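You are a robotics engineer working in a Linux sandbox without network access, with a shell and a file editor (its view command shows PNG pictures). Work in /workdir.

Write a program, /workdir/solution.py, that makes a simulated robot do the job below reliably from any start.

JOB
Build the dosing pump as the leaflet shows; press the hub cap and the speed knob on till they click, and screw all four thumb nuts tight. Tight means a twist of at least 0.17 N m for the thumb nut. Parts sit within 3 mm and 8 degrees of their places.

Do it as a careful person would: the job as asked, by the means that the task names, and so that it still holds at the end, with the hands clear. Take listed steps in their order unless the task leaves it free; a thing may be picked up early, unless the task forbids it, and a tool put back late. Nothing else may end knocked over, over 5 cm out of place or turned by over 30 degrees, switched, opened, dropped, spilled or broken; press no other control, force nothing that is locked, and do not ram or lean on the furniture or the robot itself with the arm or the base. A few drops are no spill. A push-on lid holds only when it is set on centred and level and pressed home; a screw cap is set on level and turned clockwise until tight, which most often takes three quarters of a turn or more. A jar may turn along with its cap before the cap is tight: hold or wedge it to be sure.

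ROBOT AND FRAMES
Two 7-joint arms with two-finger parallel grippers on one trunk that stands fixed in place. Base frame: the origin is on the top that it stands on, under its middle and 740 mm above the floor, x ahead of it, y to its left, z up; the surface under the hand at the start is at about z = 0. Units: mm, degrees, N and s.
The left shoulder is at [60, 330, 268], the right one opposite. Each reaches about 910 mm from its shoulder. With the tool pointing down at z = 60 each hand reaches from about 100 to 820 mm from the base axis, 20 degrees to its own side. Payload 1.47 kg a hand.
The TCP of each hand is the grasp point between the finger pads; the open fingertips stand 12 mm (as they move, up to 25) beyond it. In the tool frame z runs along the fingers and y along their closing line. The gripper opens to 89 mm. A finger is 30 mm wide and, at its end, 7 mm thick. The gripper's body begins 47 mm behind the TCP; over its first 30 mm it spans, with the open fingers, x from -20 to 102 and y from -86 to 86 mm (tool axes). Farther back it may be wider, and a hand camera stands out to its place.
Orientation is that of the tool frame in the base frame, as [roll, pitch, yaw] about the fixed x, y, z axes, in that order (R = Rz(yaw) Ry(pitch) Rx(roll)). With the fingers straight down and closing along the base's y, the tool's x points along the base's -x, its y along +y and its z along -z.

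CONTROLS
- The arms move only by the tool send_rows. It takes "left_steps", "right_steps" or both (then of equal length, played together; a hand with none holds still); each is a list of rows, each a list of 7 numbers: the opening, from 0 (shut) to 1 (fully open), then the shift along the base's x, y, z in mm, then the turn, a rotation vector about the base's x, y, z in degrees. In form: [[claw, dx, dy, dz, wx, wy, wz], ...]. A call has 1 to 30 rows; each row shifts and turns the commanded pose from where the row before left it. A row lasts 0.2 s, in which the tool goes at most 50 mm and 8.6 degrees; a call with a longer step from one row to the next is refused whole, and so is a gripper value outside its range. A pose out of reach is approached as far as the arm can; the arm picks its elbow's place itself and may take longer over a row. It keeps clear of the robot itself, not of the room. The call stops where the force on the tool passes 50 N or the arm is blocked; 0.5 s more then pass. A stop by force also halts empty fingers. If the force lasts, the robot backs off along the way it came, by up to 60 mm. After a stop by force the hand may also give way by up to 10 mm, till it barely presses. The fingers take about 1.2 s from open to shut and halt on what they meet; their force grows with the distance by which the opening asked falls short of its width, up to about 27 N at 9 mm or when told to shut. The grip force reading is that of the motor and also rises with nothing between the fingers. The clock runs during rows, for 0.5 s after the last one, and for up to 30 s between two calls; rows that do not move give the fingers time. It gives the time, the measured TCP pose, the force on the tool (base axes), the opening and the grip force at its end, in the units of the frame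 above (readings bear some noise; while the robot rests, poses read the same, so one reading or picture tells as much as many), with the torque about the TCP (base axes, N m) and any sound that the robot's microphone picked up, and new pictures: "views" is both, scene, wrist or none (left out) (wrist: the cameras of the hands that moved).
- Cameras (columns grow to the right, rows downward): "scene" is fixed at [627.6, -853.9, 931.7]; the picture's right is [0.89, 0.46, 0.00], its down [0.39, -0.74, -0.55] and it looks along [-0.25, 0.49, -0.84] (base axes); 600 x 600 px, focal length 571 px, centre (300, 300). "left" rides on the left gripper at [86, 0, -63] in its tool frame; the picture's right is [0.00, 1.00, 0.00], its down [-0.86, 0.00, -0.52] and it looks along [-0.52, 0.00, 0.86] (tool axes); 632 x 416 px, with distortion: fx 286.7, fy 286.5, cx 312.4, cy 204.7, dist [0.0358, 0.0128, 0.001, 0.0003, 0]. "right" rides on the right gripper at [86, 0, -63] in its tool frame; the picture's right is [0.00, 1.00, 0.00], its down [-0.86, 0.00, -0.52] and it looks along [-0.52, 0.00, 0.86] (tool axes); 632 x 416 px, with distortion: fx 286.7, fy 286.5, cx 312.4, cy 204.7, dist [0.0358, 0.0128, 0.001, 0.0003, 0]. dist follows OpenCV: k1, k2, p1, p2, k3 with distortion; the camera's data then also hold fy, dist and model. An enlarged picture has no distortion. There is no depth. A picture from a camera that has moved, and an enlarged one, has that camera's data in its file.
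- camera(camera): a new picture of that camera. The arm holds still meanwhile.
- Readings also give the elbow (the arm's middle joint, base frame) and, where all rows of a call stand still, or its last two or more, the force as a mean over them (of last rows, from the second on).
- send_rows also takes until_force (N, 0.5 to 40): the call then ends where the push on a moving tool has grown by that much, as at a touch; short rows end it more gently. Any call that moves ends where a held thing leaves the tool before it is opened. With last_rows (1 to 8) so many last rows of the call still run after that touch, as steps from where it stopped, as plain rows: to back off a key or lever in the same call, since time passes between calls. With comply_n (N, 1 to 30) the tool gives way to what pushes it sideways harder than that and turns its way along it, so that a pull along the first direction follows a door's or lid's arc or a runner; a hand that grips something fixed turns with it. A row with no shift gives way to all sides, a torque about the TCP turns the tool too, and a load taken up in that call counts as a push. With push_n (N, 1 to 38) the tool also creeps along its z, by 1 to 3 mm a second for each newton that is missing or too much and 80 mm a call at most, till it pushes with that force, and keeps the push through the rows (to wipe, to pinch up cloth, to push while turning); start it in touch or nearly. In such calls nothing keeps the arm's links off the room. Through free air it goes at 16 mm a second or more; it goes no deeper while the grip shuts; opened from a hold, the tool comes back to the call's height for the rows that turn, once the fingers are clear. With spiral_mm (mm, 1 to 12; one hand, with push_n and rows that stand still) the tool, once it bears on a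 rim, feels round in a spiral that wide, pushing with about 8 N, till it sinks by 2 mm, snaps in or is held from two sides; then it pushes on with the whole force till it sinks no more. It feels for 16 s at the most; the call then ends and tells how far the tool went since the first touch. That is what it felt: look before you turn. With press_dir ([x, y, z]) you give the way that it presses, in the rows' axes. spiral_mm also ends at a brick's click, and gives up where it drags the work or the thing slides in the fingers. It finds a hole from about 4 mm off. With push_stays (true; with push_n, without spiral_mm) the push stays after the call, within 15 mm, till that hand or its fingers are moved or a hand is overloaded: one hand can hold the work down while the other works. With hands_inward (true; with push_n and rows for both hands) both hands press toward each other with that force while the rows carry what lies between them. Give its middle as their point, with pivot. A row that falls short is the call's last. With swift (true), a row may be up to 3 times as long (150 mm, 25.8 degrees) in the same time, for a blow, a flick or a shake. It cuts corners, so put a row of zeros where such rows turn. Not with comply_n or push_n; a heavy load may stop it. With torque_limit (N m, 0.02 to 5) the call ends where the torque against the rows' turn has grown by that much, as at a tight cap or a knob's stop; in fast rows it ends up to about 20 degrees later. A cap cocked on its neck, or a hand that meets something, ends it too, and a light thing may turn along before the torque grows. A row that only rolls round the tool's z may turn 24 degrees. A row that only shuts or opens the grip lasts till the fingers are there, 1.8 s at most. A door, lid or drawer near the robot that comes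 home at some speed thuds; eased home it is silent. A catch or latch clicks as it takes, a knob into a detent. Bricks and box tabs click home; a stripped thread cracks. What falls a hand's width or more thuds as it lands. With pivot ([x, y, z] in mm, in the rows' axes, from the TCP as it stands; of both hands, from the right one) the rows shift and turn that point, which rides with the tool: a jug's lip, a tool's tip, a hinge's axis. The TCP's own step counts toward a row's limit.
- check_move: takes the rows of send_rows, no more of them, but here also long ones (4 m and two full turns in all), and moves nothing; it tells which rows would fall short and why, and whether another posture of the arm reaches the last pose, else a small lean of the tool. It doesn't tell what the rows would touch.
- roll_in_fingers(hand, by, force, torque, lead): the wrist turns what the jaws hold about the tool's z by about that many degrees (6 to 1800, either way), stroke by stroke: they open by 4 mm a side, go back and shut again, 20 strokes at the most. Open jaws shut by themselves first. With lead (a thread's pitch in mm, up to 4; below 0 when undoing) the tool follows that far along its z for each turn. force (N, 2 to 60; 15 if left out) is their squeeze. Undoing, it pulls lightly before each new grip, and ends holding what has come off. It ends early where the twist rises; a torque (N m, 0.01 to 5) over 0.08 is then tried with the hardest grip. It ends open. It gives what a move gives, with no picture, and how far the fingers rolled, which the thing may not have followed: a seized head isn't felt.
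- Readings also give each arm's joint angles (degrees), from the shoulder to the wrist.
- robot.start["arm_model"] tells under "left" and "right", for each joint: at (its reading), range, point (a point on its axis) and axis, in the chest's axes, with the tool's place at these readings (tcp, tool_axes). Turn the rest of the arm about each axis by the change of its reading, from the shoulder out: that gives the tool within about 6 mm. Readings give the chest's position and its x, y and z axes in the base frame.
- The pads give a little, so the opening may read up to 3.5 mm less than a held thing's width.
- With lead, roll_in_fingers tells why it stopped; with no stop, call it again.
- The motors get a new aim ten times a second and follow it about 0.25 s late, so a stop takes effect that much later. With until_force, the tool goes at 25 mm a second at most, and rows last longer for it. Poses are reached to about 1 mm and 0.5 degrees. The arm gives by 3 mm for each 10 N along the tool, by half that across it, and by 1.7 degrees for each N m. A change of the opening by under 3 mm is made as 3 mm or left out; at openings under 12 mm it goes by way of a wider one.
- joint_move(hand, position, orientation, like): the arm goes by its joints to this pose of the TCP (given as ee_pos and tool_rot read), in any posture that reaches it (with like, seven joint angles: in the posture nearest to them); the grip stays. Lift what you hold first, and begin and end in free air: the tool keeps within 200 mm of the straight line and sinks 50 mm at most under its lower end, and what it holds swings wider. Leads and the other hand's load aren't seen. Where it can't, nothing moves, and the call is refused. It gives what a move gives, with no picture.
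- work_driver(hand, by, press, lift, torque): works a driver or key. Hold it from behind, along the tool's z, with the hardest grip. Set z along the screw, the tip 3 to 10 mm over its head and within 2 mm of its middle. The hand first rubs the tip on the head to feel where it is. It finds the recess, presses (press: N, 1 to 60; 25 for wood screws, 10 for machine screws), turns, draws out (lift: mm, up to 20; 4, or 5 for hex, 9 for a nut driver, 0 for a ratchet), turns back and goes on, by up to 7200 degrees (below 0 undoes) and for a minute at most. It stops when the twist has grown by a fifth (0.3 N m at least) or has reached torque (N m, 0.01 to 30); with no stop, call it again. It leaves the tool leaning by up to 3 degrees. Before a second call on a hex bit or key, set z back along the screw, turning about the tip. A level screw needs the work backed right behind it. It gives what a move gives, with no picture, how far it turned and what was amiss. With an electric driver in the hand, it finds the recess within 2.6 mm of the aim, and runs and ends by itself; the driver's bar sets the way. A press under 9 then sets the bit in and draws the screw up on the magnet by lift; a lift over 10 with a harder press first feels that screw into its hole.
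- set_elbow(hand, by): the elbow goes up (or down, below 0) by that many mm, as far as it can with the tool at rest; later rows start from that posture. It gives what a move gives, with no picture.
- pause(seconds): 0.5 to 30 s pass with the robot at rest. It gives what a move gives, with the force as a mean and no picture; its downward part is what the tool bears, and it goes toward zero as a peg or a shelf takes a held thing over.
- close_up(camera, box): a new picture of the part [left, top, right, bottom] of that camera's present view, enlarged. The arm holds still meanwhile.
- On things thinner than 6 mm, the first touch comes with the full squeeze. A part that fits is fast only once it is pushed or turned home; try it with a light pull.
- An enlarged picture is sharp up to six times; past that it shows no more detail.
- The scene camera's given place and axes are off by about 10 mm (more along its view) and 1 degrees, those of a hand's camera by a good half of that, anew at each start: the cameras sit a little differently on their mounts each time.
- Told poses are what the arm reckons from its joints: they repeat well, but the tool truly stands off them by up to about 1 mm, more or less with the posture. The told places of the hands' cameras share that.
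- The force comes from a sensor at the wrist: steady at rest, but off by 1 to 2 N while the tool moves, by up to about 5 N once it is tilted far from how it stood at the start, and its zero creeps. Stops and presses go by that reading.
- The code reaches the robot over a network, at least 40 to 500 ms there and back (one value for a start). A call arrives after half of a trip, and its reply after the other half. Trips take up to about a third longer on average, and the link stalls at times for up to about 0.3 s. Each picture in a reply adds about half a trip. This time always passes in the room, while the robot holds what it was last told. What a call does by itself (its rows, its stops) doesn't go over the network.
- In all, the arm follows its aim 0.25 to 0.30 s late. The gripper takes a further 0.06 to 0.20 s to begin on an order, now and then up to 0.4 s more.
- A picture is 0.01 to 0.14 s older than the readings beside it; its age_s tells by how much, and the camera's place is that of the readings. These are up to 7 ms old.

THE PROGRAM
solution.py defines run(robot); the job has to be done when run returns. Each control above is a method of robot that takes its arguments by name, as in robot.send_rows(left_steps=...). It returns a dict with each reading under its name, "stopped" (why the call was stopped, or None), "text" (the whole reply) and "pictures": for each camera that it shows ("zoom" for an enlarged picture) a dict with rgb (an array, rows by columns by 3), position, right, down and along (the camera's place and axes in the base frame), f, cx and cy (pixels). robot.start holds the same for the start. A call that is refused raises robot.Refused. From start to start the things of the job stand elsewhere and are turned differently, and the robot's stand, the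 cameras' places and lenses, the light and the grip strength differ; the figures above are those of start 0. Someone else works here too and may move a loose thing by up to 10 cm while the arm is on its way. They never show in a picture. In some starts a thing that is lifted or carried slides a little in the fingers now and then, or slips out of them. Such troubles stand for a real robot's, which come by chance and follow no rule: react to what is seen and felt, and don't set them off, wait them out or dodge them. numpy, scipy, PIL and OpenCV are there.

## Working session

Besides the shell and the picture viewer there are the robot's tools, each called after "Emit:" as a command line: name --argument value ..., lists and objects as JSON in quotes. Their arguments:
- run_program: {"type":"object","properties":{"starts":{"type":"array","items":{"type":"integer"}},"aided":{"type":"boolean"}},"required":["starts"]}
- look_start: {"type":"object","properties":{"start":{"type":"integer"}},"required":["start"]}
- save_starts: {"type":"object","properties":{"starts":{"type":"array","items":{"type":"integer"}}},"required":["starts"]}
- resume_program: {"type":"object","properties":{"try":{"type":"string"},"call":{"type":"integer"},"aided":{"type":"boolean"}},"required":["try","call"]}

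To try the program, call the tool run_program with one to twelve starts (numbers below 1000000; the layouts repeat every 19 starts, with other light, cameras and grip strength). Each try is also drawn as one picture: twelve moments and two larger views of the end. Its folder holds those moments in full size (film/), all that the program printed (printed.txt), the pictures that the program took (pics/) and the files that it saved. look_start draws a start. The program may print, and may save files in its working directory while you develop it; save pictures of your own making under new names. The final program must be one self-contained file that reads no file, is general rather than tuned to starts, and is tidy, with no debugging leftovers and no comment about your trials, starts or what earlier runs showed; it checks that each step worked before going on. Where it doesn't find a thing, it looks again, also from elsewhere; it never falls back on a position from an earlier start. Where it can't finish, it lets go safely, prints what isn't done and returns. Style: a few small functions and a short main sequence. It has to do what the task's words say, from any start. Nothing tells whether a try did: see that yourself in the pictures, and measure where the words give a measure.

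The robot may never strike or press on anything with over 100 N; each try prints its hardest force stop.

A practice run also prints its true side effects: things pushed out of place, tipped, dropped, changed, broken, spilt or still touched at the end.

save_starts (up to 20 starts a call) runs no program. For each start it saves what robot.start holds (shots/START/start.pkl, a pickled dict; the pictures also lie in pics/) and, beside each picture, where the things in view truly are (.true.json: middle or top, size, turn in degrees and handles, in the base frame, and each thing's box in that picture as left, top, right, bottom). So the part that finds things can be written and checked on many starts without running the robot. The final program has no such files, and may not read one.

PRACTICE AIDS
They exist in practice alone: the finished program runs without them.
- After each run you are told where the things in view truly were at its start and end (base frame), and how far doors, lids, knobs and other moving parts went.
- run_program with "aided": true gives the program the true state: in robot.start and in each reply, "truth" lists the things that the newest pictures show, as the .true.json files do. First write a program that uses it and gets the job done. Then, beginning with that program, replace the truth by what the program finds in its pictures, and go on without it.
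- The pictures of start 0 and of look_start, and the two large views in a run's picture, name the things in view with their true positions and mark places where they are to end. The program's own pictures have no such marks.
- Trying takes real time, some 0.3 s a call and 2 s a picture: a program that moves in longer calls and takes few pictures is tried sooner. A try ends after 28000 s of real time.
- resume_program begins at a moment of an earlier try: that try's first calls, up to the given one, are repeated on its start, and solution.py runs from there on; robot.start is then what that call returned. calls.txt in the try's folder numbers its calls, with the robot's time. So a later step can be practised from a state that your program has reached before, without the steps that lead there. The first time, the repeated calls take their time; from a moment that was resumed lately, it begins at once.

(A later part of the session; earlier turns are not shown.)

```bash
cd /workdir && cat src/i_handle.py
```

```text
# ---------------------------------------------------------------- picking up and putting down

APPROACH = 60
STATIONS = [apply(TABLE, (along, back, 0)) for along in range(600, 841, 40) for back in range(-160, 161, 40)]


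def trouble_of(obstacles, pose, width):
    """How awkward and how tight a pose of the hand is."""
    gap = clearance(obstacles, pose, hand_boxes(width))
    return strain(pose) + (6 / (gap + .5) if gap > .5 else np.inf)


def first_in_reach(bench, plans):
    """Of (cost, tool poses, plan) entries, the cheapest plan to whose poses there is a way, or None."""
    known, doubts = {}, lambda pose: sum(norm(move_between(pose, miss)) < 20 for miss in bench.misses)
    for _, poses, plan in cheapest((cost + 4 * doubts(poses[0]), poses, plan) for cost, poses, plan in plans):
        for pose in poses:
            key = pose.tobytes()
            if key not in known and len(known) < 20:
                known[key] = bench.route(backed(pose, APPROACH), pose)
            if not known.get(key):
                break
        else:
            return plan
    return None


def direct_plan(bench, thing, seat):
    """How to take a fairly upright thing straight to its seat: a grip, and its turns at both ends. Or None."""
    obstacles, plans = bench.obstacles(thing), []
    for grip in thing.kind.grips if lean(thing.pose) < 25 else ():
        ends = []
        for place in (thing.pose, raised(seat, 1.5)):
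            poses = [(place @ at(yaw=turn) @ grip.pose, turn) for turn in thing.kind.turns]
            ends.append(cheapest((trouble_of(obstacles, pose, grip.width), pose, turn) for pose, turn in poses)[:6])
        for (pick_cost, pick, spin), (put_cost, put, turn) in itertools.product(*ends):
            plans.append((grip.cost + pick_cost + put_cost, (pick, put), (grip, spin, turn)))
    return first_in_reach(bench, plans)


def closing_yaws(thing):
    """The yaws of the tool at which the fingers meet two opposite sides of a thing, or nearly; with their costs."""
    if thing.kind.round and abs(thing.pose[2, 2]) > .95:
        return [(yaw, 0) for yaw in ROUND]
    along = thing.pose[:, 2] if thing.kind.round else min(thing.pose[:3, :3].T, key=lambda axis: abs(axis[2]))
    return [(heading(along) + yaw + skew, abs(skew) / 2) for yaw in range(0, 360, 90) for skew in (0, -20, 20)]


def squared(thing, yaw):
    """The pose of a thing once the closing fingers have turned it flat against their pads."""
    closing = thing.pose[:3, :3].T @ polar(1, yaw + 90)
    sides = [X, Y, Z] if not thing.kind.round else [unit(closing * (1, 1, 0)), Z]
    side = max(sides, key=lambda axis: abs(axis @ closing))
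    turn = np.degrees(np.arcsin(np.cross(side * np.sign(side @ closing), closing)))
    return thing.pose @ frame(thing.shape.middle, turn) @ frame(-thing.shape.middle)


def loose_grips(thing, yaw, tilt, tipping):
    """Firm grips at this yaw and tilt whose fingertips stay off the table, also once the hand has tipped further."""
    gripped = squared(thing, yaw)
    corners = apply(at(yaw=-yaw) @ thing.pose, thing.shape.corners)
    points = apply(at(yaw=-yaw) @ gripped, thing.shape.points)
    middle, width, reach = ball(corners)[0], np.ptp(corners[:, 1]), finger_reach(np.ptp(points[:, 1]))
    contacts = [points[abs(points[:, 1] - side) < .7] for side in (points[:, 1].min(), points[:, 1].max())]
    for sideways in range(-14, 15, 2) if width < 70 else ():
        tips, room = tool_pose(middle, 0, tilt) @ at(x=sideways), []
        for turned, margin in ((frame(), min(1.5, np.ptp(corners[:, 2]) / 8)), (frame(turn=tipping * Y), 0)):
            lowest = apply(turned @ tips, [(-15, 0, 0), (15, 0, 0)])[:, 2].min()
            room.append((lowest - apply(turned, corners)[:, 2].min() - margin) / -(turned @ tips)[2, 2])
        under = [apply(inv(tips), side) for side in contacts]
        for depth in min(*room, 8) - np.arange(0, 7, 2):
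            bites = [np.sort(np.minimum(15 - abs(side[:, 0]), depth - side[:, 2])) for side in under]
            bite = min(side[int(.85 * len(side))] for side in bites)
            if bite > 2:
                pose = at(yaw=yaw) @ tips @ at(z=depth - reach)
                cost = 20 / bite + abs(sideways) * .05 + abs(tilt) * .01
                yield Grip(inv(thing.pose) @ pose, width, cost, tipping, inv(pose) @ gripped)


def tippings(thing, yaw):
    """The tilts about the fingers' closing line that may bring a thing toward upright, with their costs."""
    across, aside, up = at(yaw=-yaw)[:3, :3] @ thing.pose[:3, 2]
    needed = -np.degrees(np.arctan2(across, up))
    if lean(thing.pose) < 8:
        return [(0, 0)]
    if lean(thing.pose) > 150:
        return [(0, 12), (-90, 0), (90, 3)]
    return [(0, 12)] + [(np.clip(needed, -90, 90), 0 if needed > 0 else 3)] * int(abs(aside) < .3)


def righting_plan(bench, thing):
    """A grip in which a thing can be moved to a free place and, if it can be, tipped toward upright. Or None."""
    obstacles, best = bench.obstacles(thing), {}
    obstacles = obstacles[norm((obstacles - thing.middle)[:, :2], axis=1) < 400]
    for yaw, skew_cost in closing_yaws(thing):
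        for (tipping, tipping_cost), tilt in itertools.product(tippings(thing, yaw), (-33, -22, -12, 0, 12, 25, 38, 57, 68)):
            for grip in loose_grips(thing, yaw, tilt, tipping) if -34 < tilt + tipping < 69 else ():
                pick, cost = thing.pose @ grip.pose, skew_cost + tipping_cost + grip.cost
                least = best.get((yaw, tilt), [40])[0]
                if cost + strain(pick) < least and (cost := cost + trouble_of(obstacles, pick, grip.width)) < least:
                    best[yaw, tilt] = cost, [pick], grip
    return first_in_reach(bench, best.values())


def close_in(bench, thing, grip):
    """Brings the open fingers before a loose thing and looks at it once more; gives its pose."""
    ready = backed(thing.pose @ grip.pose, APPROACH)
    hidden = bench.sight(ready, thing.middle, thing) < .6
    bench.hand.grip(grip.width + 2 * GAP)
    if hidden:
        bench.face(thing.middle, 100 + thing.shape.radius)
    else:
        bench.travel([ready])
    fit = locate(thing.shape, [thing.pose], bench.look(thing.shape, thing.pose, 10, thing), 6, SLIDE)
    if hidden:
        bench.travel([ready])
    bench.loose.remove(thing)
    bench.last_seen = thing.middle
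    if fit.spread < .38:
        raise Trouble(f'the {thing.kind.name} is not where it was')
    return fit.pose


def take(bench, thing, grip):
    """Grips a loose thing and lifts it."""
    hand = bench.hand
    bench.misses.append(thing.pose @ grip.pose)
    goal = close_in(bench, thing, grip) @ grip.pose
    hand.follow([backed(goal, 30)])
    if hand.feel(goal, 5, 6) > 2.5:
        raise Trouble(f'something is in the way of the {thing.kind.name}')
    hand.grip(0)
    if not .65 * grip.width < hand.width < grip.width + 3:
        raise Trouble(f'the {thing.kind.name} was not gripped')
    bench.misses.pop()
    hold = inv(grip.pose) if grip.hold is None else grip.hold
    bench.held, bench.hold = thing, frame((inv(hand.pose) @ goal)[:3, 3] * (1, 0, 1)) @ hold
    bench.rest = at() if grip.hold is None else hand.pose @ frame(turn=grip.tipping * Y) @ hold
    hand.lift(APPROACH)


def see_hold(bench):
    """Measures how the held thing sits in the fingers, where it may have slid or swung; tells if it was seen."""
    hand, thing = bench.hand, bench.held
    view = bench.look(thing.shape, hand.pose @ bench.hold, 12, thing)
    leeway = np.diag([1.5, .7, .7, 1, 2, 2]) @ np.kron(np.eye(2), hand.pose[:3, :3].T)
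    fit = refine(thing.shape, hand.pose @ bench.hold, [view], leeway)
    if fit.share < .6:
        pads = at(z=finger_reach(hand.width) - 6)
        slips = itertools.product(range(-6, 7, 3), range(-3, 10, 3), range(-16, 17, 8))
        guesses = [hand.pose @ pads @ frame((x, 0, z), swung * Y) @ inv(pads) @ bench.hold for x, z, swung in slips]
        slipped = max((refine(thing.shape, guess, [view], leeway) for guess in guesses), key=lambda fit: fit.merit)
        fit = slipped if slipped.share > fit.share + .08 else fit
    if fit.share > .4:
        bench.hold = inv(hand.pose) @ fit.pose
    return fit.share > .4


def let_go(bench):
    """Opens the fingers a little and lifts them clear."""
    hand = bench.hand
    bench.last_seen = apply(hand.pose @ bench.hold, bench.held.shape.middle)
    bench.held = None
    hand.grip(hand.width + 2 * GAP)
    hand.lift(APPROACH)


def put_down(bench):
    """Sets the held thing on a free part of the table."""
    hand, shape, obstacles, plans = bench.hand, bench.held.shape, bench.obstacles(), []
    rooms = [(min(norm((obstacles - place)[:, :2], axis=1).min() - shape.radius, 75), place) for place in STATIONS]
    for room, place in sorted(rooms, key=lambda entry: -entry[0])[:16]:
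        for roll in range(105, 256, 15):
            yaw = heading(place - BASE) + roll + 90 - heading((bench.rest @ inv(bench.hold))[:, 1])
            rest = shape.rested(at(yaw=yaw) @ bench.rest, place + bench.level * Z)
            pose = rest @ inv(bench.hold)
            cost = trouble_of(obstacles, raised(pose, 3), hand.width) + abs(norm(place - BASE) - 480) / 60 - room / 10
            plans.append((cost, [pose], (pose, rest)))
    pose, rest = first_in_reach(bench, plans) or (None, None)
    if pose is None:
        raise OutOfReach('there is no free place')
    bench.travel([raised(pose, APPROACH), backed(pose, APPROACH)])
    see_hold(bench)
    if clearance(obstacles, raised(rest @ inv(bench.hold), 3), hand_boxes(hand.width)) > 0:
        pose = rest @ inv(bench.hold)
    pose = raised(pose, bench.level - shape.foot(pose @ bench.hold))
    hand.follow([raised(pose, 14)], 25)
    hand.sink(pose[2, 3] - 3, 1.5, 3)
    let_go(bench)


def rearrange(bench, things):
    """Moves one of these tipped or hemmed-in things to a free place, or else a neighbour that is in the way."""
    gaps = {other: min(norm(other.middle - thing.middle) for thing in things) - other.shape.radius for other in bench.loose}
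    for thing in sorted((other for other in bench.loose if gaps[other] < 70), key=lambda other: (other not in things, gaps[other])):
        grip = righting_plan(bench, thing)
        if grip:
            take(bench, thing, grip)
            put_down(bench)
            return find(bench, thing.kind, bench.last_seen)
    raise OutOfReach(f'the {things[0].kind.name} cannot be gripped where it lies')


def fetch(bench, kind, seat):
    """Gets a part into the fingers in a grip that suits its seat; gives its turn on the seat."""
    for _ in range(8):
        while bench.lacks(kind):
            find(bench, kind, bench.last_seen)
        things = [thing for thing in bench.loose if thing.kind is kind]
        for thing in things:
            plan = direct_plan(bench, thing, seat)
            if plan:
                grip, spin, turn = plan
                thing.pose = thing.pose @ at(yaw=spin)
                take(bench, thing, grip)
                return turn
        rearrange(bench, things)
    raise Trouble(f'the {kind.name} could not be stood upright')


def free_hand(bench):
    """Lifts the fingers clear, and sets down what they still hold."""
    hand = bench.hand
    hand.stay(2)
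    if bench.held and hand.width < 3:
        bench.held, bench.last_seen = None, hand.pose[:3, 3]
    if not bench.held and hand.claw == 0:
        hand.grip(hand.width + 2 * GAP)
    if hand.pose[2, 3] < 220:
        hand.lift(min(APPROACH + 25, 230 - hand.pose[2, 3]))
    hand.unwind()
    if bench.held:
        put_down(bench)
```

```bash
cd /workdir && cat src/j_build.py
```

```text
# ---------------------------------------------------------------- building the pump

@dataclass(eq=False)
class Step:
    kind: Kind
    guide: Shape  # what the part goes onto or into
    seat: np.ndarray  # where the part ends
    entry: float  # how far above its seat it meets the guide
    on: 'Step' = None  # the step whose part carries the guide and the seat; None for the motor
    fasten: object = None
    proud: float = 0  # how far above its seat it rests until it is fastened


def follow_pump(bench):
    """Checks from above where the pump stands; if it isn't there, looks for it from farther off."""
    motor, leeway = bench.pump[None], [2, 2, .7, 0, 0, 1]
    fit = locate(LANDMARKS, [motor.pose], bench.look(LANDMARKS, motor.pose, 10, motor), 5, leeway)
    if fit.share > .35:
        return bench.shift_pump(fit.pose)
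    bench.face(apply(motor.pose, LANDMARKS.middle), 260)
    fit = locate(LANDMARKS, [motor.pose @ at(yaw=yaw) for yaw in range(-30, 31, 3)], bench.hand.look(), 110, leeway)
    if fit.spread > .35:
        bench.shift_pump(fit.pose)
    raise Trouble('the pump is not where it was')


def aim(bench, step, turn):
    """Holds the part over its seat and measures both; gives the tool's pose for the seated part."""
    base, seat = bench.pump[step.on], bench.seat(step) @ at(yaw=turn)
    bench.travel([raised(seat, max(step.entry + 45, STUD_TOP + 10 - seat[2, 3])) @ inv(bench.hold)])
    follow_pump(bench)
    guide = refine(step.guide, base.pose, [bench.look(step.guide, base.pose, 8, base)], [1, 1, .2, 0, 0, 1])
    seen = see_hold(bench)
    goal = guide.pose @ step.seat @ at(yaw=turn) @ inv(bench.hold)
    if not seen or clearance(bench.obstacles(), raised(goal, 2.5), hand_boxes(bench.hand.width)) < -1:
        raise Trouble(f'the {step.kind.name} has shifted in the fingers')
    return goal


def insert(bench, step, turn):
    """Lowers the held part along its guide, feeling for the way in if it lands on a chamfer or a rim."""
    hand = bench.hand
    for attempt in range(3):
        goal = aim(bench, step, turn)
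        entry, bottom = goal[2, 3] + step.entry, goal[2, 3] + step.proud
        hand.follow([raised(goal, step.entry + 4)], 15)
        if hand.sink(entry - 4, 1, 6) < 1.5:
            hand.sink(bottom - 3, 2, 6)
        if not hand.ease_in(bottom + 2, 5) and attempt and hand.pose[2, 3] > entry - 1:
            hand.stay(3, push_n=8, spiral_mm=2.5)
        if hand.width < 3:
            raise Trouble(f'the {step.kind.name} has slipped out')
        if hand.pose[2, 3] < entry - 1 and hand.ease_in(bottom + 2, 8):
            return
        hand.lift(entry + 20 - hand.pose[2, 3])
    raise Trouble(f'the {step.kind.name} does not go in')


def check_seat(bench, step, seat):
    """Looks whether the part sits at this pose, from other sides if need be, and notes it; tells whether it does."""
    shape, bench.views = step.kind.shape, []
    for roll in (120, 240, None):
        bench.views.append(bench.look(shape, seat, 14, bench.pump.get(step)))
        fit = refine(shape, seat, bench.views[-1:], [.7, .7, 1.5, 1, 1, 2], 2.5)
        if fit.share > .45 and norm((fit.pose - seat)[:3, 3]) < 2.8 and norm(turn_between(seat, fit.pose)) < 7:
            bench.pump[step] = Thing(shape, fit.pose, step.kind)
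            return True
        if roll:
            with suppress(OutOfReach):
                bench.face(apply(seat, shape.middle), 60 + shape.radius, roll)
    return False


def note_if_stuck(bench, step, seat):
    """Notes a part as loose if the latest pictures show it caught or cocked over its seat."""
    shape, leans = step.kind.shape, [0 * Z] + [polar(tilt, angle) for tilt in (8, 18) for angle in range(0, 360, 45)]
    guesses = [nudged(seat, height * Z, turn) for height in np.arange(0, step.entry + 5, 4) for turn in leans]
    poses = search(shape, guesses, bench.views[-1], 10)[:20]
    fit = max((refine(shape, pose, bench.views, TUMBLE) for pose in poses), key=lambda fit: fit.merit)
    if fit.spread > .44:
        note(bench, step.kind, fit.pose)


def place(bench, step):
    turn = fetch(bench, step.kind, raised(bench.seat(step), step.proud))
    bench.hand.heard = ''
    insert(bench, step, turn)
    let_go(bench)
    seat = bench.seat(step) @ at(z=step.proud, yaw=turn)
    if not check_seat(bench, step, seat):
        note_if_stuck(bench, step, seat)
        raise Trouble(f'the {step.kind.name} is not in its place')


def hover(bench, thing, height, width):
    """Brings the fingers over a mounted part; gives the pose with their tips this high above its foot."""
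    hand, obstacles = bench.hand, bench.obstacles(thing)
    poses = [tool_pose(thing.pose[:3, 3] + (height + finger_reach(width)) * Z, yaw) for yaw in ROUND]
    pose = first_in_reach(bench, [(trouble_of(obstacles, pose, width), [pose], pose) for pose in poses])
    if pose is None:
        raise OutOfReach(f'the {thing.kind.name} is out of reach')
    hand.grip(width and width + 2 * GAP)
    bench.travel([raised(pose, 30)])
    follow_pump(bench)
    return nudged(pose, (thing.pose - pose)[:3, 3] * (1, 1, 0))


def press(bench, step):
    """Presses a part home with the shut fingertips, harder each time, until it clicks."""
    hand, thing = bench.hand, bench.pump[step]
    top = hover(bench, thing, thing.shape.corners[:, 2].max(), 0)
    hand.follow([raised(top, 4)], 15)
    for force in (14, 21, 28, 35):
        hand.sink(top[2, 3] - 20, 1, force)
        if 'snap' in hand.heard or 'click' in hand.heard:
            hand.lift(APPROACH)
            return
    raise Trouble(f'the {step.kind.name} does not click')


def screw(bench, step):
    """Runs a thumb nut down its stud until the wrist feels it tight."""
    hand, nut = bench.hand, bench.pump[step]
    turns = (nut.pose - bench.seat(step))[2, 3] / PITCH + 3
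    if hand.feel(hover(bench, nut, 6, 25), 5, 6) > 2.5:
        raise Trouble('something is in the way of the thumb nut')
    tight = hand.roll(turns, TIGHT)
    hand.lift(APPROACH)
    nut.pose = nudged(nut.pose, (bench.seat(step) - nut.pose)[2, 3] * Z)
    seated = check_seat(bench, step, nut.pose)
    hand.unwind()
    if not (tight and seated):
        raise Trouble('the thumb nut does not come tight')


def persist(task, bench, step):
    """Does a task; after a mishap it frees the hand and starts the task over."""
    for attempt in range(6):
        try:
            if attempt:
                free_hand(bench)
            if attempt == 3:
                bench.loose = []
                overview(bench)
                find_parts(bench)
            return task(bench, step)
        except Trouble as trouble:
            if attempt == 5 or isinstance(trouble, Lost):
                raise
            print(f'Trying again, since {trouble}.')


def leaflet_steps():
    drive = Step(DRIVE_DISC, SHAFT, at(z=DECK + 4), 46)
    pins = [Step(ROLLER_PIN, DRIVE, at(x, y, 3), 6, drive) for x, y in PIN_PLACES]
    housing = Step(TRACK_HOUSING, LANDMARKS, at(z=DECK), 76)
    return [Step(THRUST_WASHER, SHAFT, at(z=DECK), 50), drive, *pins,
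            *(Step(YELLOW_ROLLER, PIN, at(z=6), 30, pin) for pin in pins),
            Step(KEEPER_DISC, SHAFT, at(z=95), 17),
            Step(HUB_CAP, SHAFT, at(z=103), 9, fasten=press, proud=1),
            housing,
            Step(INLET, HOUSING, at(-SLOT_X, -57, 26), 30, housing),
            Step(OUTLET, HOUSING, at(SLOT_X, -57, 26), 30, housing),
            Step(PUMP_COVER, LANDMARKS, at(z=118), 20),
            *(Step(THUMB_NUT, Shape([stud(*STUDS[i])]), at(*STUDS[i], 123), 15, fasten=screw, proud=6.3) for i in (0, 2, 1, 3)),
            Step(SPEED_KNOB, DIAL, at(DIAL_X, 0, 63), 13, fasten=press, proud=1)]


STEPS = leaflet_steps()


def mount(bench, step):
    persist(place, bench, step)
    if step.fasten:
        persist(step.fasten, bench, step)


def give_up(bench):
    """Empties the hand, at a free place if there is a way to one, or else gently on what is below it."""
    with suppress(Trouble):
        free_hand(bench)
    if bench.held:
        with suppress(Trouble):
            bench.hand.sink(bench.level, 4, 4)
            let_go(bench)


def run(robot):
    bench, remaining = Bench(robot), list(STEPS)
    try:
        park_left_arm(robot)
        take_stock(bench)
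        while remaining:
            mount(bench, remaining[0])
            remaining.pop(0)
        print('The pump is built.')
    except Trouble as trouble:
        print(f'Stopped, since {trouble}. Not done:', ', '.join(step.kind.name for step in remaining))
        give_up(bench)
    bench.hand.unwind()
```

```bash
cd /workdir && cat src/b_vision.py src/c_models.py src/d_survey.py
```

```text
# ---------------------------------------------------------------- seeing

def told_pose(picture):
    pose = frame(picture['position'])
    axes = np.column_stack([picture['right'], picture['down'], picture['along']])
    pose[:3, :3] = Rotation.from_matrix(axes).as_matrix()
    return pose


class View:
    """A picture from a camera at a pose. Screens are the (shape, pose) pairs that hide things in it."""

    def __init__(self, picture, pose, screens=()):
        self.picture, self.pose, self.screens, self.blurred = picture, pose, list(screens), {}
        self.eye = pose[:3, 3]
        self.size = np.array(picture['rgb'].shape[1::-1])
        self.focal, self.centre = picture['f'], np.array([picture['cx'], picture['cy']])

    def remounted(self, mount):
        return View(self.picture, told_pose(self.picture) @ mount, self.screens)

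    def stretch(self, flat):
        k1, k2 = self.picture.get('dist', (0, 0))[:2]
        square = np.minimum((flat ** 2).sum(-1, keepdims=True), 3)
        return 1 + k1 * square + k2 * square ** 2

    def project(self, points):
        local = apply(inv(self.pose), points)
        flat = local[..., :2] / np.maximum(local[..., 2:], 1e-3)
        return flat * self.stretch(flat) * self.focal + self.centre

    def rays(self, pixels):
        flat = bent = (np.asarray(pixels, float) - self.centre) / self.focal
        for _ in range(6):
            flat = bent / self.stretch(flat)
        return unit(flat @ self.pose[:3, :2].T + self.pose[:3, 2])

    def drop(self, rays, z):
        """Where rays from the eye meet the level z."""
        return self.eye + rays * (z - self.eye[2]) / np.minimum(rays[..., 2:], -1e-3)

    def pixel(self, point):
        """The size of a pixel at that point."""
        return max((point - self.eye) @ self.pose[:3, 2], 1) / self.focal

    def inside(self, points):
        pixels = self.project(points)
        return ((pixels > 3) & (pixels < self.size - 3)).all(-1)

    def shows(self, points):
        seen = self.inside(points)
        for shape, pose in self.screens:
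            seen[seen] = ~shape.hides(pose, points[seen], self.eye)
        return seen

    def uncovered(self, things, margin):
        """A mask of the picture without what these (shape, pose) pairs cover, grown by a margin in pixels."""
        mask = np.ones(self.size[::-1], np.uint8)
        for shape, pose in things:
            for skin in shape.skins:
                points = apply(pose, skin)
                local = apply(inv(self.pose), points)
                points = points[norm(local[:, :2], axis=1) < 4 * local[:, 2]]
                if len(points) > 2:
                    cv2.fillConvexPoly(mask, cv2.convexHull(self.project(points).astype(np.int32)), 0)
        return cv2.erode(mask, np.ones((2 * margin + 1,) * 2, np.uint8), borderValue=0)

    def sample(self, grid, step):
        """The colours at a two-dimensional grid of points, smoothed to suit their spacing."""
        blur = round(max(.7, .6 * step / self.pixel(grid.reshape(-1, 3).mean(0))) * 3) / 3
        if blur not in self.blurred:
            self.blurred[blur] = cv2.GaussianBlur(self.picture['rgb'].astype(np.float32), (0, 0), blur)
        pixels = (self.project(grid) - .5).astype(np.float32)
        return cv2.remap(self.blurred[blur], pixels, None, cv2.INTER_LINEAR, borderMode=cv2.BORDER_REPLICATE)


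def level_grid(centre, half, step):
    """Points on the level of the centre; x runs along the rows, y down the columns."""
    count = int(half / step)
    y, x = np.mgrid[-count:count + 1, -count:count + 1] * step
    return np.dstack([x, y, 0 * x]) + centre


def edge_field(colours):
    """For each pixel the edge's doubled direction, with a length that levels off at 1."""
    dx, dy = (cv2.Sobel(colours, cv2.CV_32F, *order, scale=1 / 8) for order in ((1, 0), (0, 1)))
    size = np.sqrt((dx * dx + dy * dy).sum(2, keepdims=True))
    return np.dstack([(dy * dy - dx * dx).sum(2), -2 * (dx * dy).sum(2)]) / (size * (size + 8) + 1e-6)


def correlate(edges, cells, directions, lengths, count):
    """Slides an outline, given in cells from its middle, over an edge field; gives the best score and shift."""
    angles = 2 * np.arctan2(directions[:, 1], directions[:, 0])
    cells = np.clip(cells.round().astype(int) + count, 0, 2 * count)
    template = np.zeros((2 * count + 1, 2 * count + 1, 2), np.float32)
    np.add.at(template, (cells[:, 1], cells[:, 0]), np.c_[np.cos(angles), np.sin(angles)] * lengths[:, None])
    scores = cv2.matchTemplate(edges, template, cv2.TM_CCORR) / np.sqrt(lengths.sum() + 1)
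    _, score, _, cell = cv2.minMaxLoc(scores)
    return score, np.append(np.array(cell) - len(scores) // 2, 0)


def search(shape, guesses, view, reach):
    """Slides each guessed pose sideways over the picture; gives the slid poses, the best match first."""
    centre = apply(guesses[0], shape.middle)
    step = max(view.pixel(centre), (min(shape.radius, 30) + reach) / 130)
    half = 1.4 * shape.radius
    edges = edge_field(view.sample(level_grid(centre, half + reach, step), step))
    matches = []
    for guess in guesses:
        points, directions, lengths = shape.outline(guess, view)
        flat, ahead = (view.drop(p - view.eye, centre[2]) - centre for p in (points, points + directions))
        score, shift = correlate(edges, flat[:, :2] / step, ahead - flat, lengths, int(half / step))
        matches.append((score, nudged(guess, shift * step)))
    return [pose for _, pose in sorted(matches, key=lambda match: -match[0])]


def edges_across(view, points, normals, reach):
    """The offsets and strengths of the picture's edges along a short line through each point."""
    step = max(view.pixel(points.mean(0)), reach / 10)
    count = int(np.ceil(reach / step)) + 3
    offsets = np.arange(-count, count + 1) * step
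    colours = view.sample(points[:, None] + offsets[:, None] * normals[:, None], step)
    slope = norm(colours[:, 2:] - colours[:, :-2], axis=2) / 2
    before, here, after = slope[:, :-2], slope[:, 1:-1], slope[:, 2:]
    peak = (here >= before) & (here > after)
    fine = np.where(peak, (after - before) / (2 * (2 * here - before - after) + 1e-6), 0)
    return offsets[2:-2] + fine * step, peak * here ** 2 / (here ** 2 + 16), step


@dataclass
class Fit:
    pose: np.ndarray
    share: float = 0  # how much of the expected outline was found
    spread: float = 0  # the same, with all directions in the picture counting alike
    length: float = 0  # how long that outline is

    @property
    def merit(self):
        return self.spread * self.length ** .25


def refine(shape, pose, views, leeway, reach=1.5):
    """Fits the pose to the edges. Leeway holds the likely shifts and turns as rows of six numbers."""
    leeway = np.diag(leeway) if np.ndim(leeway) == 1 else np.array(leeway)
    total = np.zeros(len(leeway))
    for span in (reach, reach / 2, .5, .3):
        middle, pieces = apply(pose, shape.middle), []
        for view in views:
            points, directions, lengths = shape.outline(pose, view)
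            if len(points) > 5:
                normals = unit(np.cross(directions, points - view.eye))
                rates = np.c_[normals, np.radians(np.cross(points - middle, normals))] @ leeway.T
                edges = edges_across(view, points, normals, 2 * span)
                pieces.append((rates, unit(normals @ view.pose[:3, :2]), lengths, *edges))
        if not pieces:
            return Fit(pose)
        change = np.zeros(len(leeway))
        for _ in range(6):
            matrix, pull, found, expected = np.eye(len(leeway)), -total, 0, 0
            for rates, across, lengths, offsets, strengths, step in pieces:
                width = max(span / 2, .7 * step)
                near = strengths * np.exp(-.5 * ((offsets - (rates @ change)[:, None]) / width) ** 2)
                aim = (near * offsets).sum(1) / (near.sum(1) + 1e-9)
                weights = near.max(1) * lengths
                found, expected = found + across.T * weights @ across, expected + across.T * lengths @ across
                matrix = matrix + rates.T * weights @ rates / width ** 2 / 8
                pull = pull + rates.T @ (aim * weights) / width ** 2 / 8
            change = np.linalg.solve(matrix, pull)
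        total += change
        move = change @ leeway
        pose = frame(middle + move[:3], move[3:]) @ frame(-middle) @ pose
    spread = np.sqrt(abs(det(found)) / det(expected + 2 * np.eye(2)))
    return Fit(pose, found.trace() / expected.trace(), spread, expected.trace())


def locate(shape, guesses, view, reach, leeway, tries=6):
    """The best fit that any of the guessed poses leads to."""
    fits = [refine(shape, pose, [view], leeway) for pose in search(shape, guesses, view, reach)[:tries]]
    return max(fits, key=lambda fit: fit.merit)


# ---------------------------------------------------------------- the pump; a part's origin is at its foot

DECK, SHAFT_TOP, STUD_TOP, DIAL_TOP = 62, 112, 138, 76  # heights on the motor, whose origin is under the shaft
DIAL_X, SLOT_X, BOARD = 94, 17.85, 12
PITCH, TIGHT = 1, .24  # of a thumb nut: mm a turn, and N m with a margin over the 0.17 asked for
STUDS = [(40, 40), (-40, 40), (-40, -40), (40, -40)]
PIN_PLACES = [tuple(polar(21, angle)[:2]) for angle in (90, 210, 330)]


def stud(x=0, y=0):
    return lathe((3, 120), (3, STUD_TOP - 1), (2, STUD_TOP), x=x, y=y)


def disc(height, bore, through):
    top, foot = ([triangle(4.6, 7.05, z)] + [circle(bore, z, x, y) for x, y in PIN_PLACES] for z in (height, 0))
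    return Shape([lathe((28.9, 0), (28.9, height))], top, foot if through else foot[:1])


def plate(height):
    return np.vstack([rounded_square(49.9, 6, z) for z in (0, height)])


def stud_holes(z):
    return [circle(3.65, z, x, y) for x, y in STUDS]


def slot_rim(x):
    half = [(4.85, -50), (4.85, -46.1), (7.85, -46.1), (7.85, -39.6), (4.85, -39.6), (4.85, -31)]
    return np.array([(x + dx, y, 56) for dx, y in half + [(-dx, y) for dx, y in half[::-1]]])


def barb(*profile):
    return apply(frame((0, 0, 12.2), 90 * X), lathe(*profile))


TICKS = [apply(at(DIAL_X, 0, DECK, angle), rectangle((17.85, 22.15), (-.5, .5), 0)) for angle in range(-30, 211, 30)]
MARKS = [rectangle((x - 8.1, x + 8.1), (-58.6, -51.4), DECK) for x in (-18, 18)]
DIAL_SHAFT = lathe((3, DECK), (3, DIAL_TOP - 1), (2, DIAL_TOP), x=DIAL_X)
DRIVE_SHAFT = np.vstack([triangle(4, 6.7, DECK), triangle(4, 6.7, SHAFT_TOP - .4), triangle(3.65, 6.5, SHAFT_TOP)])
MOTOR = Shape([box((-63.5, 123.5), (-61, 61), (0, DECK)), DRIVE_SHAFT, DIAL_SHAFT]
              + [lathe((3, DECK), (3, STUD_TOP), x=x, y=y) for x, y in STUDS], TICKS + MARKS, spacing=2)
LANDMARKS = Shape([stud(x, y) for x, y in STUDS] + [DIAL_SHAFT], TICKS + MARKS)
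DIAL = Shape([DIAL_SHAFT], TICKS)
SHAFT = Shape([DRIVE_SHAFT])
STUD = Shape([stud()])
WASHER = Shape([lathe((14.45, 0), (15.05, .6), (15.05, 3.4), (14.45, 4))], [circle(7.75, 4)], [circle(7.75, 0)])
DRIVE, KEEPER = disc(9, 4.45, False), disc(7, 4.75, True)
PIN = Shape([lathe((2.8, 0), (4, 1.2), (4, 34.8), (2.8, 36))])
ROLLER = Shape([lathe((8.4, 0), (9, .6), (9, 19.4), (8.4, 20))], [circle(5, 20)], [circle(5, 0)])
CAP = Shape([lathe((10.5, 0), (11, .5), (11, 12), (10, 13))], [], [circle(7.3, 0)])
HOUSING = Shape([plate(56)], [circle(33.5, 56), slot_rim(-SLOT_X), slot_rim(SLOT_X)] + stud_holes(56),
                [circle(33.5, 0)] + stud_holes(0), spacing=2)
FITTING = Shape([box((-8.8, 8.8), (-5.6, 5.6), (.3, 28.9)), box((-4, 4), (5.6, 11.7), (0, 29)),
                 box((-6.8, 6.8), (11.7, 16.4), (.3, 28.9)), barb((3.3, 5.6), (3.3, 10.8)),
                 barb((4.3, 10.8), (3.3, 15.7)), barb((4.3, 15.7), (2.9, 21.8))])
COVER = Shape([plate(5), lathe((11, 5), (11, 18.8), (9.7, 20))], stud_holes(5), spacing=2)
NUT = Shape([lathe((12.5, 5.5), (12.5, 15.25), (11.9, 16)), lathe((6, 0), (6, 5.5))], [circle(4, 16)], [circle(4, 0)])
KNOB = Shape([lathe((14, 0), (14, 16.5), (12.5, 18))], [], [circle(3.6, 0)])
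TRAY = Shape([box((-115, 115), (-105, 105), (0, BOARD))], spacing=4)
MAT = Shape([box((-90, 90), (-120, 120), (0, BOARD))], spacing=4)
LEAFLET = Shape([np.vstack([rectangle((-212, 212), (0, 160), 0), rectangle((-212, 212), (150, 160), 260)])], spacing=8)


# ---------------------------------------------------------------- the robot and its room

BASE = np.array([60., -330., 0.])  # the right arm's foot
TABLE = at(yaw=-45)  # x runs along the table's front edge, y toward the wall
TRUNK = Shape([lathe((52, 0), (52, 95)), box((-120, 73), (-30, 30), (90, 112)), lathe((25, 100), (25, 700))], spacing=6)
ARM_FOOT = Shape([lathe((65, 0), (65, 12)), lathe((48, 12), (48, 170)), box((-100, 0), (-30, 30), (0, 80))], spacing=6)
WALL = Shape([box((0, 1100), (520, 540), (0, 700))], spacing=20)


def on_table(points):
    along, back, _ = np.moveaxis(apply(inv(TABLE), points), -1, 0)
    return (abs(along - 520) < 540) & (abs(back - 95) < 335) & (norm((points - BASE)[..., :2], axis=-1) < 860)


def finger_reach(width):
    """How far the fingertips stand beyond the TCP at this opening."""
    return np.sqrt(55 ** 2 - (width / 2 - 9) ** 2) - 29.9


@lru_cache
def fingers(width):
    """The fingers and their links in the tool's frame, a little oversize."""
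    tip, inner = finger_reach(width) + 1.5, width / 2 - .7
    one = [np.vstack([rectangle((-17, 17), (inner, inner + thick), tip - back) for back, thick in ((0, 9), (46, 20))]),
           np.vstack([rectangle((-20, 20), (inner, inner + thick), tip - back) for back, thick in ((38, 40), (90, 60))])]
    return Shape(one + [solid * (1, -1, 1) for solid in one], spacing=8)


# ---------------------------------------------------------------- finding things in the overview pictures

OVERVIEW_MIDDLE, OVERVIEW_HALF = np.array([350., -335., 0.]), 620


def raised_points(views):
    """Printed features that two views share and that lie above the table."""
    sift, features, points = cv2.SIFT_create(1200, contrastThreshold=.025), [], []
    for view in views:
        grey = cv2.cvtColor(view.picture['rgb'], cv2.COLOR_RGB2GRAY)
        keys, looks = sift.detectAndCompute(grey, view.uncovered(view.screens, 6))
        if keys:
            features.append((view.eye, view.rays([key.pt for key in keys]), unit(looks)))
    for (eye, rays, looks), (other_eye, other_rays, other_looks) in itertools.combinations(features, 2):
        baseline = other_eye - eye
        likeness = looks @ other_looks.T * (abs(unit(np.cross(rays, baseline)) @ other_rays.T) < .015)
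        partners = likeness.argmax(1)
        normals = np.cross(rays, other_rays[partners])
        depths = (np.cross(baseline, other_rays[partners]) * normals).sum(1) / ((normals ** 2).sum(1) + 1e-9)
        sure = (likeness.max(1) > .85) & (likeness.argmax(0)[partners] == np.arange(len(rays))) & (depths > 120)
        points += [point for point in (eye + rays * depths[:, None])[sure] if 15 < point[2] < 265]
    points = np.reshape(points, (-1, 3))
    return points[np.unique((points / (20, 20, 200)).round(), axis=0, return_index=True)[1]]


def find_leaflet(views):
    """The leaflet's pose: the leaning plane that holds the most raised features."""
    points, planes = raised_points(views), []
    for yaw in range(-90, 1):
        along, back, up = apply(at(yaw=-yaw), points).T
        feet = back - up * np.tan(np.radians(30))
        planes += [(along[abs(feet - foot) < 4], yaw, foot) for foot in feet]
    along, yaw, foot = max(planes, key=lambda plane: len(plane[0]), default=((), 0, 0))
    if len(along) < 10:
        raise Trouble('the leaflet was not found')
    guesses = [at(yaw=yaw) @ at(np.median(along) + shift, foot) for shift in range(-140, 141, 10)]
    return max((refine(LEAFLET, guess, views, [6, 3, 0, 0, 0, 1], 5) for guess in guesses),
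               key=lambda fit: fit.share * fit.length).pose


def mosaic(views, known, z, step, measure):
    """A measure of the colours in all views, laid onto the level z, without what the known things cover."""
    grid = level_grid(OVERVIEW_MIDDLE + z * Z, OVERVIEW_HALF, step)
    total, weights = 0, 1e-4
    for view in views:
        pixels = view.project(grid).astype(np.float32)
        free = cv2.remap(view.uncovered(view.screens + known, 3), pixels, None, cv2.INTER_NEAREST)
        weight = (free * unit(view.eye - grid)[..., 2] ** 12)[..., None]
        total, weights = total + weight * np.atleast_3d(measure(view.sample(grid, step))), weights + weight
    return (total / weights * on_table(grid)[..., None]).astype(np.float32), grid


def find_large(shape, z, foot, views, known, period=360):
    """The likeliest pose of a large thing, by the edges of its face at the height z over its foot."""
    step = shape.radius / 40
    edges, _ = mosaic(views, known, foot + z, step, edge_field)
    face = shape.sharp & (abs(shape.points[:, 2] - z) < .1)
    matches = []
    for yaw in np.arange(0, period, 3):
        pose = at(yaw=yaw) @ frame(-shape.middle * (1, 1, 0))
        spans = apply(at(yaw=yaw), shape.spans[face])
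        score, shift = correlate(edges, apply(pose, shape.points[face])[:, :2] / step, spans, norm(spans, axis=1), 40)
        matches.append((score, nudged(pose, OVERVIEW_MIDDLE + shift * step + foot * Z)))
    return refine(shape, max(matches, key=lambda match: match[0])[1], views, [4, 4, 0, 0, 0, 3], 4).pose


def peaks(score, grid, least, count):
    """The grid's points with the highest scores, at least 22 mm apart."""
    spots = []
    while score.max() > least and len(spots) < count:
        spots.append(grid.reshape(-1, 3)[score.argmax()])
        score = score * (norm(grid - spots[-1], axis=2) > 22)
    return spots


def painted(colours, paint):
    """1 where white-balanced colours have this paint: a range of hues, or None for something small and dark."""
    hue, saturation, value = cv2.split(cv2.cvtColor(colours.astype(np.float32), cv2.COLOR_RGB2HSV))
    if paint is None:
        surround = cv2.morphologyEx(value, cv2.MORPH_CLOSE, np.ones((31, 31)))
        return ((value < .5 * surround) & (saturation < .35)).astype(np.float32)
    return ((abs(wrap(hue - np.mean(paint))) < np.ptp(paint) / 2) & (saturation > .33) & (value > 25)).astype(np.float32)


def painted_spots(views, known, z, paint, balance):
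    share, grid = mosaic(views, known, z, 2, lambda colours: painted(colours * balance, paint))
    return peaks(cv2.GaussianBlur(share, (0, 0), 3), grid, .15, 12)


def outlined_spots(views, known, z):
    """Places with closed outlines that belong to nothing known, the clearest first."""
    edges, grid = mosaic(views, known, z, 1.3, edge_field)
    edges *= np.maximum(1 - .3 / (norm(edges, axis=2, keepdims=True) + 1e-6), 0)
    all_edges, straight = (cv2.GaussianBlur(part, (0, 0), 6) for part in (norm(edges, axis=2), edges))
    return peaks(all_edges - norm(straight, axis=2), grid, .005, 20)
```

```bash
cd /workdir && cat src/h_find.py; cat w/full.py w/mk.py w/fk.py w/lg.sh w/t_plan.py; ls w; cp w/pump.py w/pump_028.py; cp -r src w/src_028
```

```text
# ---------------------------------------------------------------- taking stock

OVERVIEW = [(-22, 640, 380, 180, 25), (-5, 640, 380, 180, 25), (-20, 430, 430, 180, 25), (10, 400, 430, 180, 20),
            (45, 380, 400, 180, 20), (70, 400, 380, 180, 20), (80, 250, 380, 165, 10)]
SLIDE, TUMBLE = [2, 2, 0, 0, 0, 3], [2, 2, 2, 8, 8, 8]  # leeways of things that rest on a known level, or lean


def overview(bench, veer=0):
    """Pictures of the whole table; the camera's places are given by their bearing, radius and height."""
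    hand, bench.views = bench.hand, []
    for bearing, radius, z, roll, tilt in OVERVIEW:
        pose = tool_pose(BASE + polar(radius, bearing, z), bearing + roll + veer, tilt)
        with suppress(OutOfReach):
            bench.travel([pose @ frame(-hand.camera[:3, 3])])
            bench.views.append(hand.look())


def white_balance(views):
    grid = level_grid(OVERVIEW_MIDDLE, OVERVIEW_HALF, 20)
    grey = np.median(np.vstack([view.sample(grid, 2)[on_table(grid) & view.inside(grid)] for view in views]), axis=0)
    return grey.mean() / grey


def calibrate(bench):
    """Finds how the camera sits on the hand, and where the motor stands, from several sides of the motor."""
    hand, motor, views = bench.hand, bench.pump[None], []
    for roll, tilt in ((90, 0), (120, 40), (180, -20), (240, 20), (300, 0)):
        bench.face(apply(motor.pose, LANDMARKS.middle), 170, roll, tilt)
        views.append(bench.look(LANDMARKS, motor.pose, 25, motor))
    marks = LANDMARKS.points[::len(LANDMARKS.points) // 30]
    for reach, heights in ((25, range(-12, 13, 3)), (8, (-3, 0, 3)), (3, (0,))):
        guesses = [raised(motor.pose, height) for height in heights]
        fits = [locate(LANDMARKS, guesses, view, reach, [2, 2, 3, .7, .7, 1]) for view in views]
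        seen = [unit(apply(inv(view.pose) @ fit.pose, marks)) for view, fit in zip(views, fits)]

        def misfit(guess):
            mount, points = frame(guess[:3], guess[3:6]), apply(at(*guess[6:]), marks)
            errors = [(unit(apply(inv(told_pose(view.picture) @ mount), points)) - rays) * 250 * fit.share
                      for view, rays, fit in zip(views, seen, fits)]
            return np.r_[np.ravel(errors), guess[:6] * (.1, .1, .1, 1, 1, 1), guess[8] * .3]

        guess = least_squares(misfit, [0] * 6 + [*motor.pose[:3, 3], heading(motor.pose[:, 0])], loss='soft_l1', f_scale=.3).x
        hand.mount, motor.pose, bench.level = frame(guess[:3], guess[3:6]), at(*guess[6:]), guess[8]
        views, bench.views = ([view.remounted(hand.mount) for view in group] for group in (views, bench.views))
    if np.median([fit.share for fit in fits]) < .55:
        raise Trouble('the motor was not recognised')


def survey(bench, veer):
    """Finds the leaflet, the motor and the two boards on which parts are laid out."""
    bench.room, bench.boards, bench.loose, bench.pump = bench.room[:3], [], [], {}
    overview(bench, veer)
    bench.balance = white_balance(bench.views)
    bench.room.append(Thing(LEAFLET, find_leaflet(bench.views)))
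    bench.pump[None] = Thing(MOTOR, find_large(MOTOR, DECK, 0, bench.views, bench.screens()))
    calibrate(bench)
    find(bench, TRACK_HOUSING)
    for board in (TRAY, MAT):
        bench.boards.append(Thing(board, find_large(board, BOARD, bench.level, bench.views, bench.screens(), 180)))


def spots(bench, kind):
    """Places where the latest wide pictures suggest that a thing of this kind has its foot."""
    views, level, known = bench.views, bench.level, bench.screens(*bench.boards)
    if kind.face:
        for foot in (kind.stand, 0, BOARD):
            yield find_large(kind.shape, kind.face, level + foot, views, known, 360 // len(kind.turns))[:3, 3]
        return
    tray, motor = bench.boards[0].pose, bench.pump[None]
    for pose in sorted((tray, tray @ at(yaw=180)), key=lambda pose: -pose[:, 1] @ TABLE[:, 1]):
        places = [apply(pose, (x, y, kind.stand)) for x, y in kind.tray_places]
        yield from (place for place in places if any(view.inside(place) for view in views))
    for foot, known in ((level, known), (level + DECK, [*bench.screens(motor), (LANDMARKS, motor.pose)])):
        found = painted_spots(views, known, foot + 12, kind.paint, bench.balance) if kind.paint != () else []
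        for spot in found + outlined_spots(views, known, foot + 10):
            if abs(bench.ground(spot) - foot) < 20:
                yield np.append(spot[:2], bench.ground(spot))


def has_paint(bench, view, kind, pose):
    """Whether the view shows the kind's colour where it would be at this pose."""
    if kind.face or kind.paint is None:
        return True
    body = view.uncovered([(kind.shape, pose)], 0) < view.uncovered([], 0)
    colours = (view.picture['rgb'][body] * bench.balance)[None]
    return painted(colours, kind.paint).mean() > .4 if kind.paint else painted(colours, (-181, 181)).mean() < .3


def recognise(bench, view, kind, spot):
    """The best fit of this kind near the spot, in any way in which it can rest or lean there."""
    shape, tilt = kind.shape, 10 if kind.face else 22
    levels = {round(bench.ground(spot + polar(.8 * shape.radius, angle)), 1) for angle in range(0, 360, 90)}
    if kind.stand and max(levels) > bench.level + 1:
        levels.add(bench.level + kind.stand)
    feet = [np.append(spot[:2], level) for level in levels]
    resting = [[shape.rested(attitude, foot) for attitude in kind.attitudes()] for foot in feet]
    best = max((locate(shape, guesses, view, 22, SLIDE) for guesses in resting), key=lambda fit: fit.merit)
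    for foot, guesses in zip(feet, resting):
        if best.spread < .6:
            leaning = [shape.rested(nudged(pose, turn=polar(tilt, angle)), foot)
                       for pose in search(shape, guesses, view, 22)[:14] for angle in range(0, 360, 45)]
            other = locate(shape, leaning, view, 22, TUMBLE, 16)
            best = other if other.merit > 1.05 * best.merit else best
    return best


def note(bench, kind, pose):
    """Adds a loose thing to those that are known."""
    if kind.two_way and lean(pose) > 90:
        pose = pose @ frame(2 * kind.shape.middle * Z, 180 * X)
    bench.loose.append(Thing(kind.shape, pose, kind))
    return bench.loose[-1]


def examine(bench, kind, spot):
    """Looks closely at a spot, in doubt from two sides; notes and gives a thing of this kind or of a like one."""
    middle, radius = spot + kind.shape.middle[2] * Z, kind.shape.radius
    rivals, views, guesses = [other for other in KINDS if other is kind or kind.paint and other.paint == kind.paint], [], []
    for roll, tilt in ((180, 0), (110, 20)):
        bench.face(middle, 100 + radius, roll, tilt)
        views.append(bench.hand.look(middle, radius + 22, bench.screens(*bench.boards)))
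        guesses += [(recognise(bench, views[-1], rival, spot).pose, rival) for rival in rivals]
        fits = [(refine(rival.shape, pose, views, SLIDE if abs(pose[2, :3]).max() > .99999 else TUMBLE), rival)
                for pose, rival in guesses]
        fit, kind = max(fits, key=lambda pair: pair[0].merit)
        if fit.spread < .38 and not kind.paint or not has_paint(bench, views[0], kind, fit.pose):
            return None
        if fit.spread > .6:
            break
    return note(bench, kind, fit.pose) if fit.spread > .44 else None


def leads(bench, kind, near):
    """Spots worth a close look: around a place if one is given, then on the whole table from new sides."""
    if near is not None:
        yield np.append(near[:2], bench.ground(near))
        bench.views = []
        for roll in (150, 210):
            with suppress(OutOfReach):
                bench.face(np.append(near[:2], bench.ground(near)), 240, roll, 20)
                bench.views.append(bench.hand.look())
    for veer in (15, -15, None):
        if bench.views:
            yield from spots(bench, kind)
        if veer:
            overview(bench, veer)


def find(bench, kind, near=None):
    """Finds one more loose thing of a kind."""
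    for spot in leads(bench, kind, near):
        if all(norm((thing.middle - spot)[:2]) > 20 for thing in bench.loose):
            with suppress(OutOfReach):
                thing = examine(bench, kind, spot)
                if thing and thing.kind is kind:
                    return
    raise Lost(f'the {kind.name} was not found')


def find_parts(bench):
    """Notes where all loose parts lie; one that doesn't show is looked for again when its turn comes."""
    for kind in KINDS:
        with suppress(Lost):
            while bench.lacks(kind):
                find(bench, kind)


def take_stock(bench):
    bench.hand.lift(max(380 - bench.hand.pose[2, 3], 0))
    for veer in (0, 15, -15):
        try:
            survey(bench, veer)
            return find_parts(bench)
        except Trouble as trouble:
            print(f'Looking again, since {trouble}.')
            bench.hand.unwind()
    raise Trouble('the table could not be made out')
import sys
quick='quick' in sys.argv
open('/workdir/solution.py','w').write(f'''import sys; sys.path.insert(0,'/workdir/w')
from dev import *
def run(robot):
    robot=setup(robot)
    if {quick}:
        for st in P.STEPS:
            if st.fasten is P.screw: st.fasten=None
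    m=P.mount; t=P.take_stock
    def mount(b,st):
        i=P.STEPS.index(st); log('=== STEP',i,st.kind.name); m(b,st); checkpoint(b,i+1)
    def stock(b): t(b); checkpoint(b,'stock')
    P.mount=mount; P.take_stock=stock
    guarded(lambda:P.run(robot))
''')
import sys
src,first,last=sys.argv[1:4]
open('/workdir/solution.py','w').write(f'''import sys; sys.path.insert(0,'/workdir/w')
from dev import *
def run(robot):
    robot=setup(robot)
    def main():
        b,S.calls,S.n=load('/workdir/runs/{src}/cp_{first if first!="0" else "stock"}.pkl'); b.hand.aim=getattr(b.hand,'aim',b.hand.pose); b.hand.read(robot.start)
        for i,st in list(enumerate(P.STEPS))[{first}:{last}]:
            log('=== STEP',i,st.kind.name); P.mount(b,st); checkpoint(b,i+1)
    guarded(main)
''')
import subprocess; print(subprocess.run(f'grep "CHECKPOINT {first if first!="0" else "stock"} " /workdir/runs/{src}/log.txt',shell=True,capture_output=True,text=True).stdout)
import sys,pickle; sys.path.insert(0,'/workdir/w')
from dev import *
import glob,re
st=pickle.load(open('/workdir/shots/0/start.pkl','rb'))
M=st['arm_model']['right']
chest=np.array(st['chest position'])
def fk(q):
    T=np.eye(4); pts=[]; axes=[]
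    for p,ax,a0,a in zip(M['point'],M['axis'],M['at'],q):
        p=np.array(p)+chest; ax=np.array(ax)
        pts.append(P.apply(T,p)); axes.append(T[:3,:3]@ax)
        T=T@P.frame(p,ax*(a-a0))@P.frame(-p)
    return np.array(pts),np.array(axes),P.apply(T,np.array(M['tcp'])+chest)
if __name__=='__main__':
    for q in ([91,-41,-167,153,-61,-66,-17],[0,-15,0,110,0,95,0]):
        p,a,t=fk(q); print(np.c_[p,a],t)
    for f in sorted(glob.glob('/workdir/runs/02[2-5]*/log.txt')):
        for l in open(f):
            m=re.search(r'travel -> (\(.*\)) \[(.*)\]',l)
            if m:
                q=np.array(m[2].split(),float); p,a,t=fk(q)
                if min(p[3,2],p[4,2])<260: print(f[14:25],m[1],q,'elbow',p[3].round(),'wrist',p[4].round())
#!/bin/bash
# usage: lg.sh run from-pattern to-pattern
awk "/$2/{f=1} f{print} f&&/$3/{if(n++>=${4:-0})exit}" runs/$1/log.txt | sed "s/np.float64//g; s/{'hand': 'right', 'position'.*}//; s/send_rows //; s/'until_force'/uf/; s/ T \[[^]]*\]//; s/no clear posture.*//; s/ \+[0-9]*r\]/]/" | cut -c1-${W:-190}
import sys,time; sys.path.insert(0,'/workdir/w')
from dev import *
def show(hand,plans):
    for c,poses,g in sorted(plans,key=lambda e:e[0])[:4]:
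        print('     ',round(c,1),ts(poses[0]),'w',round(g.width,1),'tip',round(g.tipping),'gcost',round(g.cost,1))
P.first_in_reach=show
for r in sys.argv[1:]:
    b,_,_=load(f'/workdir/runs/{r}/cp_stock.pkl')
    for t in b.loose:
        if P.lean(t.pose)>5 or P.norm((t.middle-P.BASE)[:2])<170:
            t0=time.time(); print(r,t.kind.name,ps(t.pose)); P.righting_plan(b,t); print('   time',round(time.time()-t0,1))
__pycache__
build.py
cal0.py
cal11.pkl
cal12.pkl
cal18.pkl
dev.py
draw.py
e1.py
e2.py
e3.py
fit9.py
fk.py
full.py
geo.py
large0.pkl
large1.pkl
large10.pkl
large11.pkl
large12.pkl
large13.pkl
large14.pkl
large15.pkl
large16.pkl
large17.pkl
large18.pkl
large2.pkl
large3.pkl
large4.pkl
large5.pkl
large6.pkl
large7.pkl
large8.pkl
large9.pkl
layouts.pkl
leaf.py
leaf0.png
leaf1.png
leaf2.png
leaf2.py
lg.sh
lib.py
list.py
m1.png
m2.png
m3.png
meas.py
meas2.py
merge.py
mk.py
mont.py
nuts.py
o1.txt
o2.txt
pump.py
sc0.png
sc12.png
sc18.png
sc6.png
show9.py
src_025
sub.py
surv.py
t_gap.py
t_grip.py
t_lean.py
t_near.py
t_paint.py
t_plan.py
t_rec.py
t_route.py
t_share.py
t_spot.py
t_surv.py
tune.py
tune2.py
```

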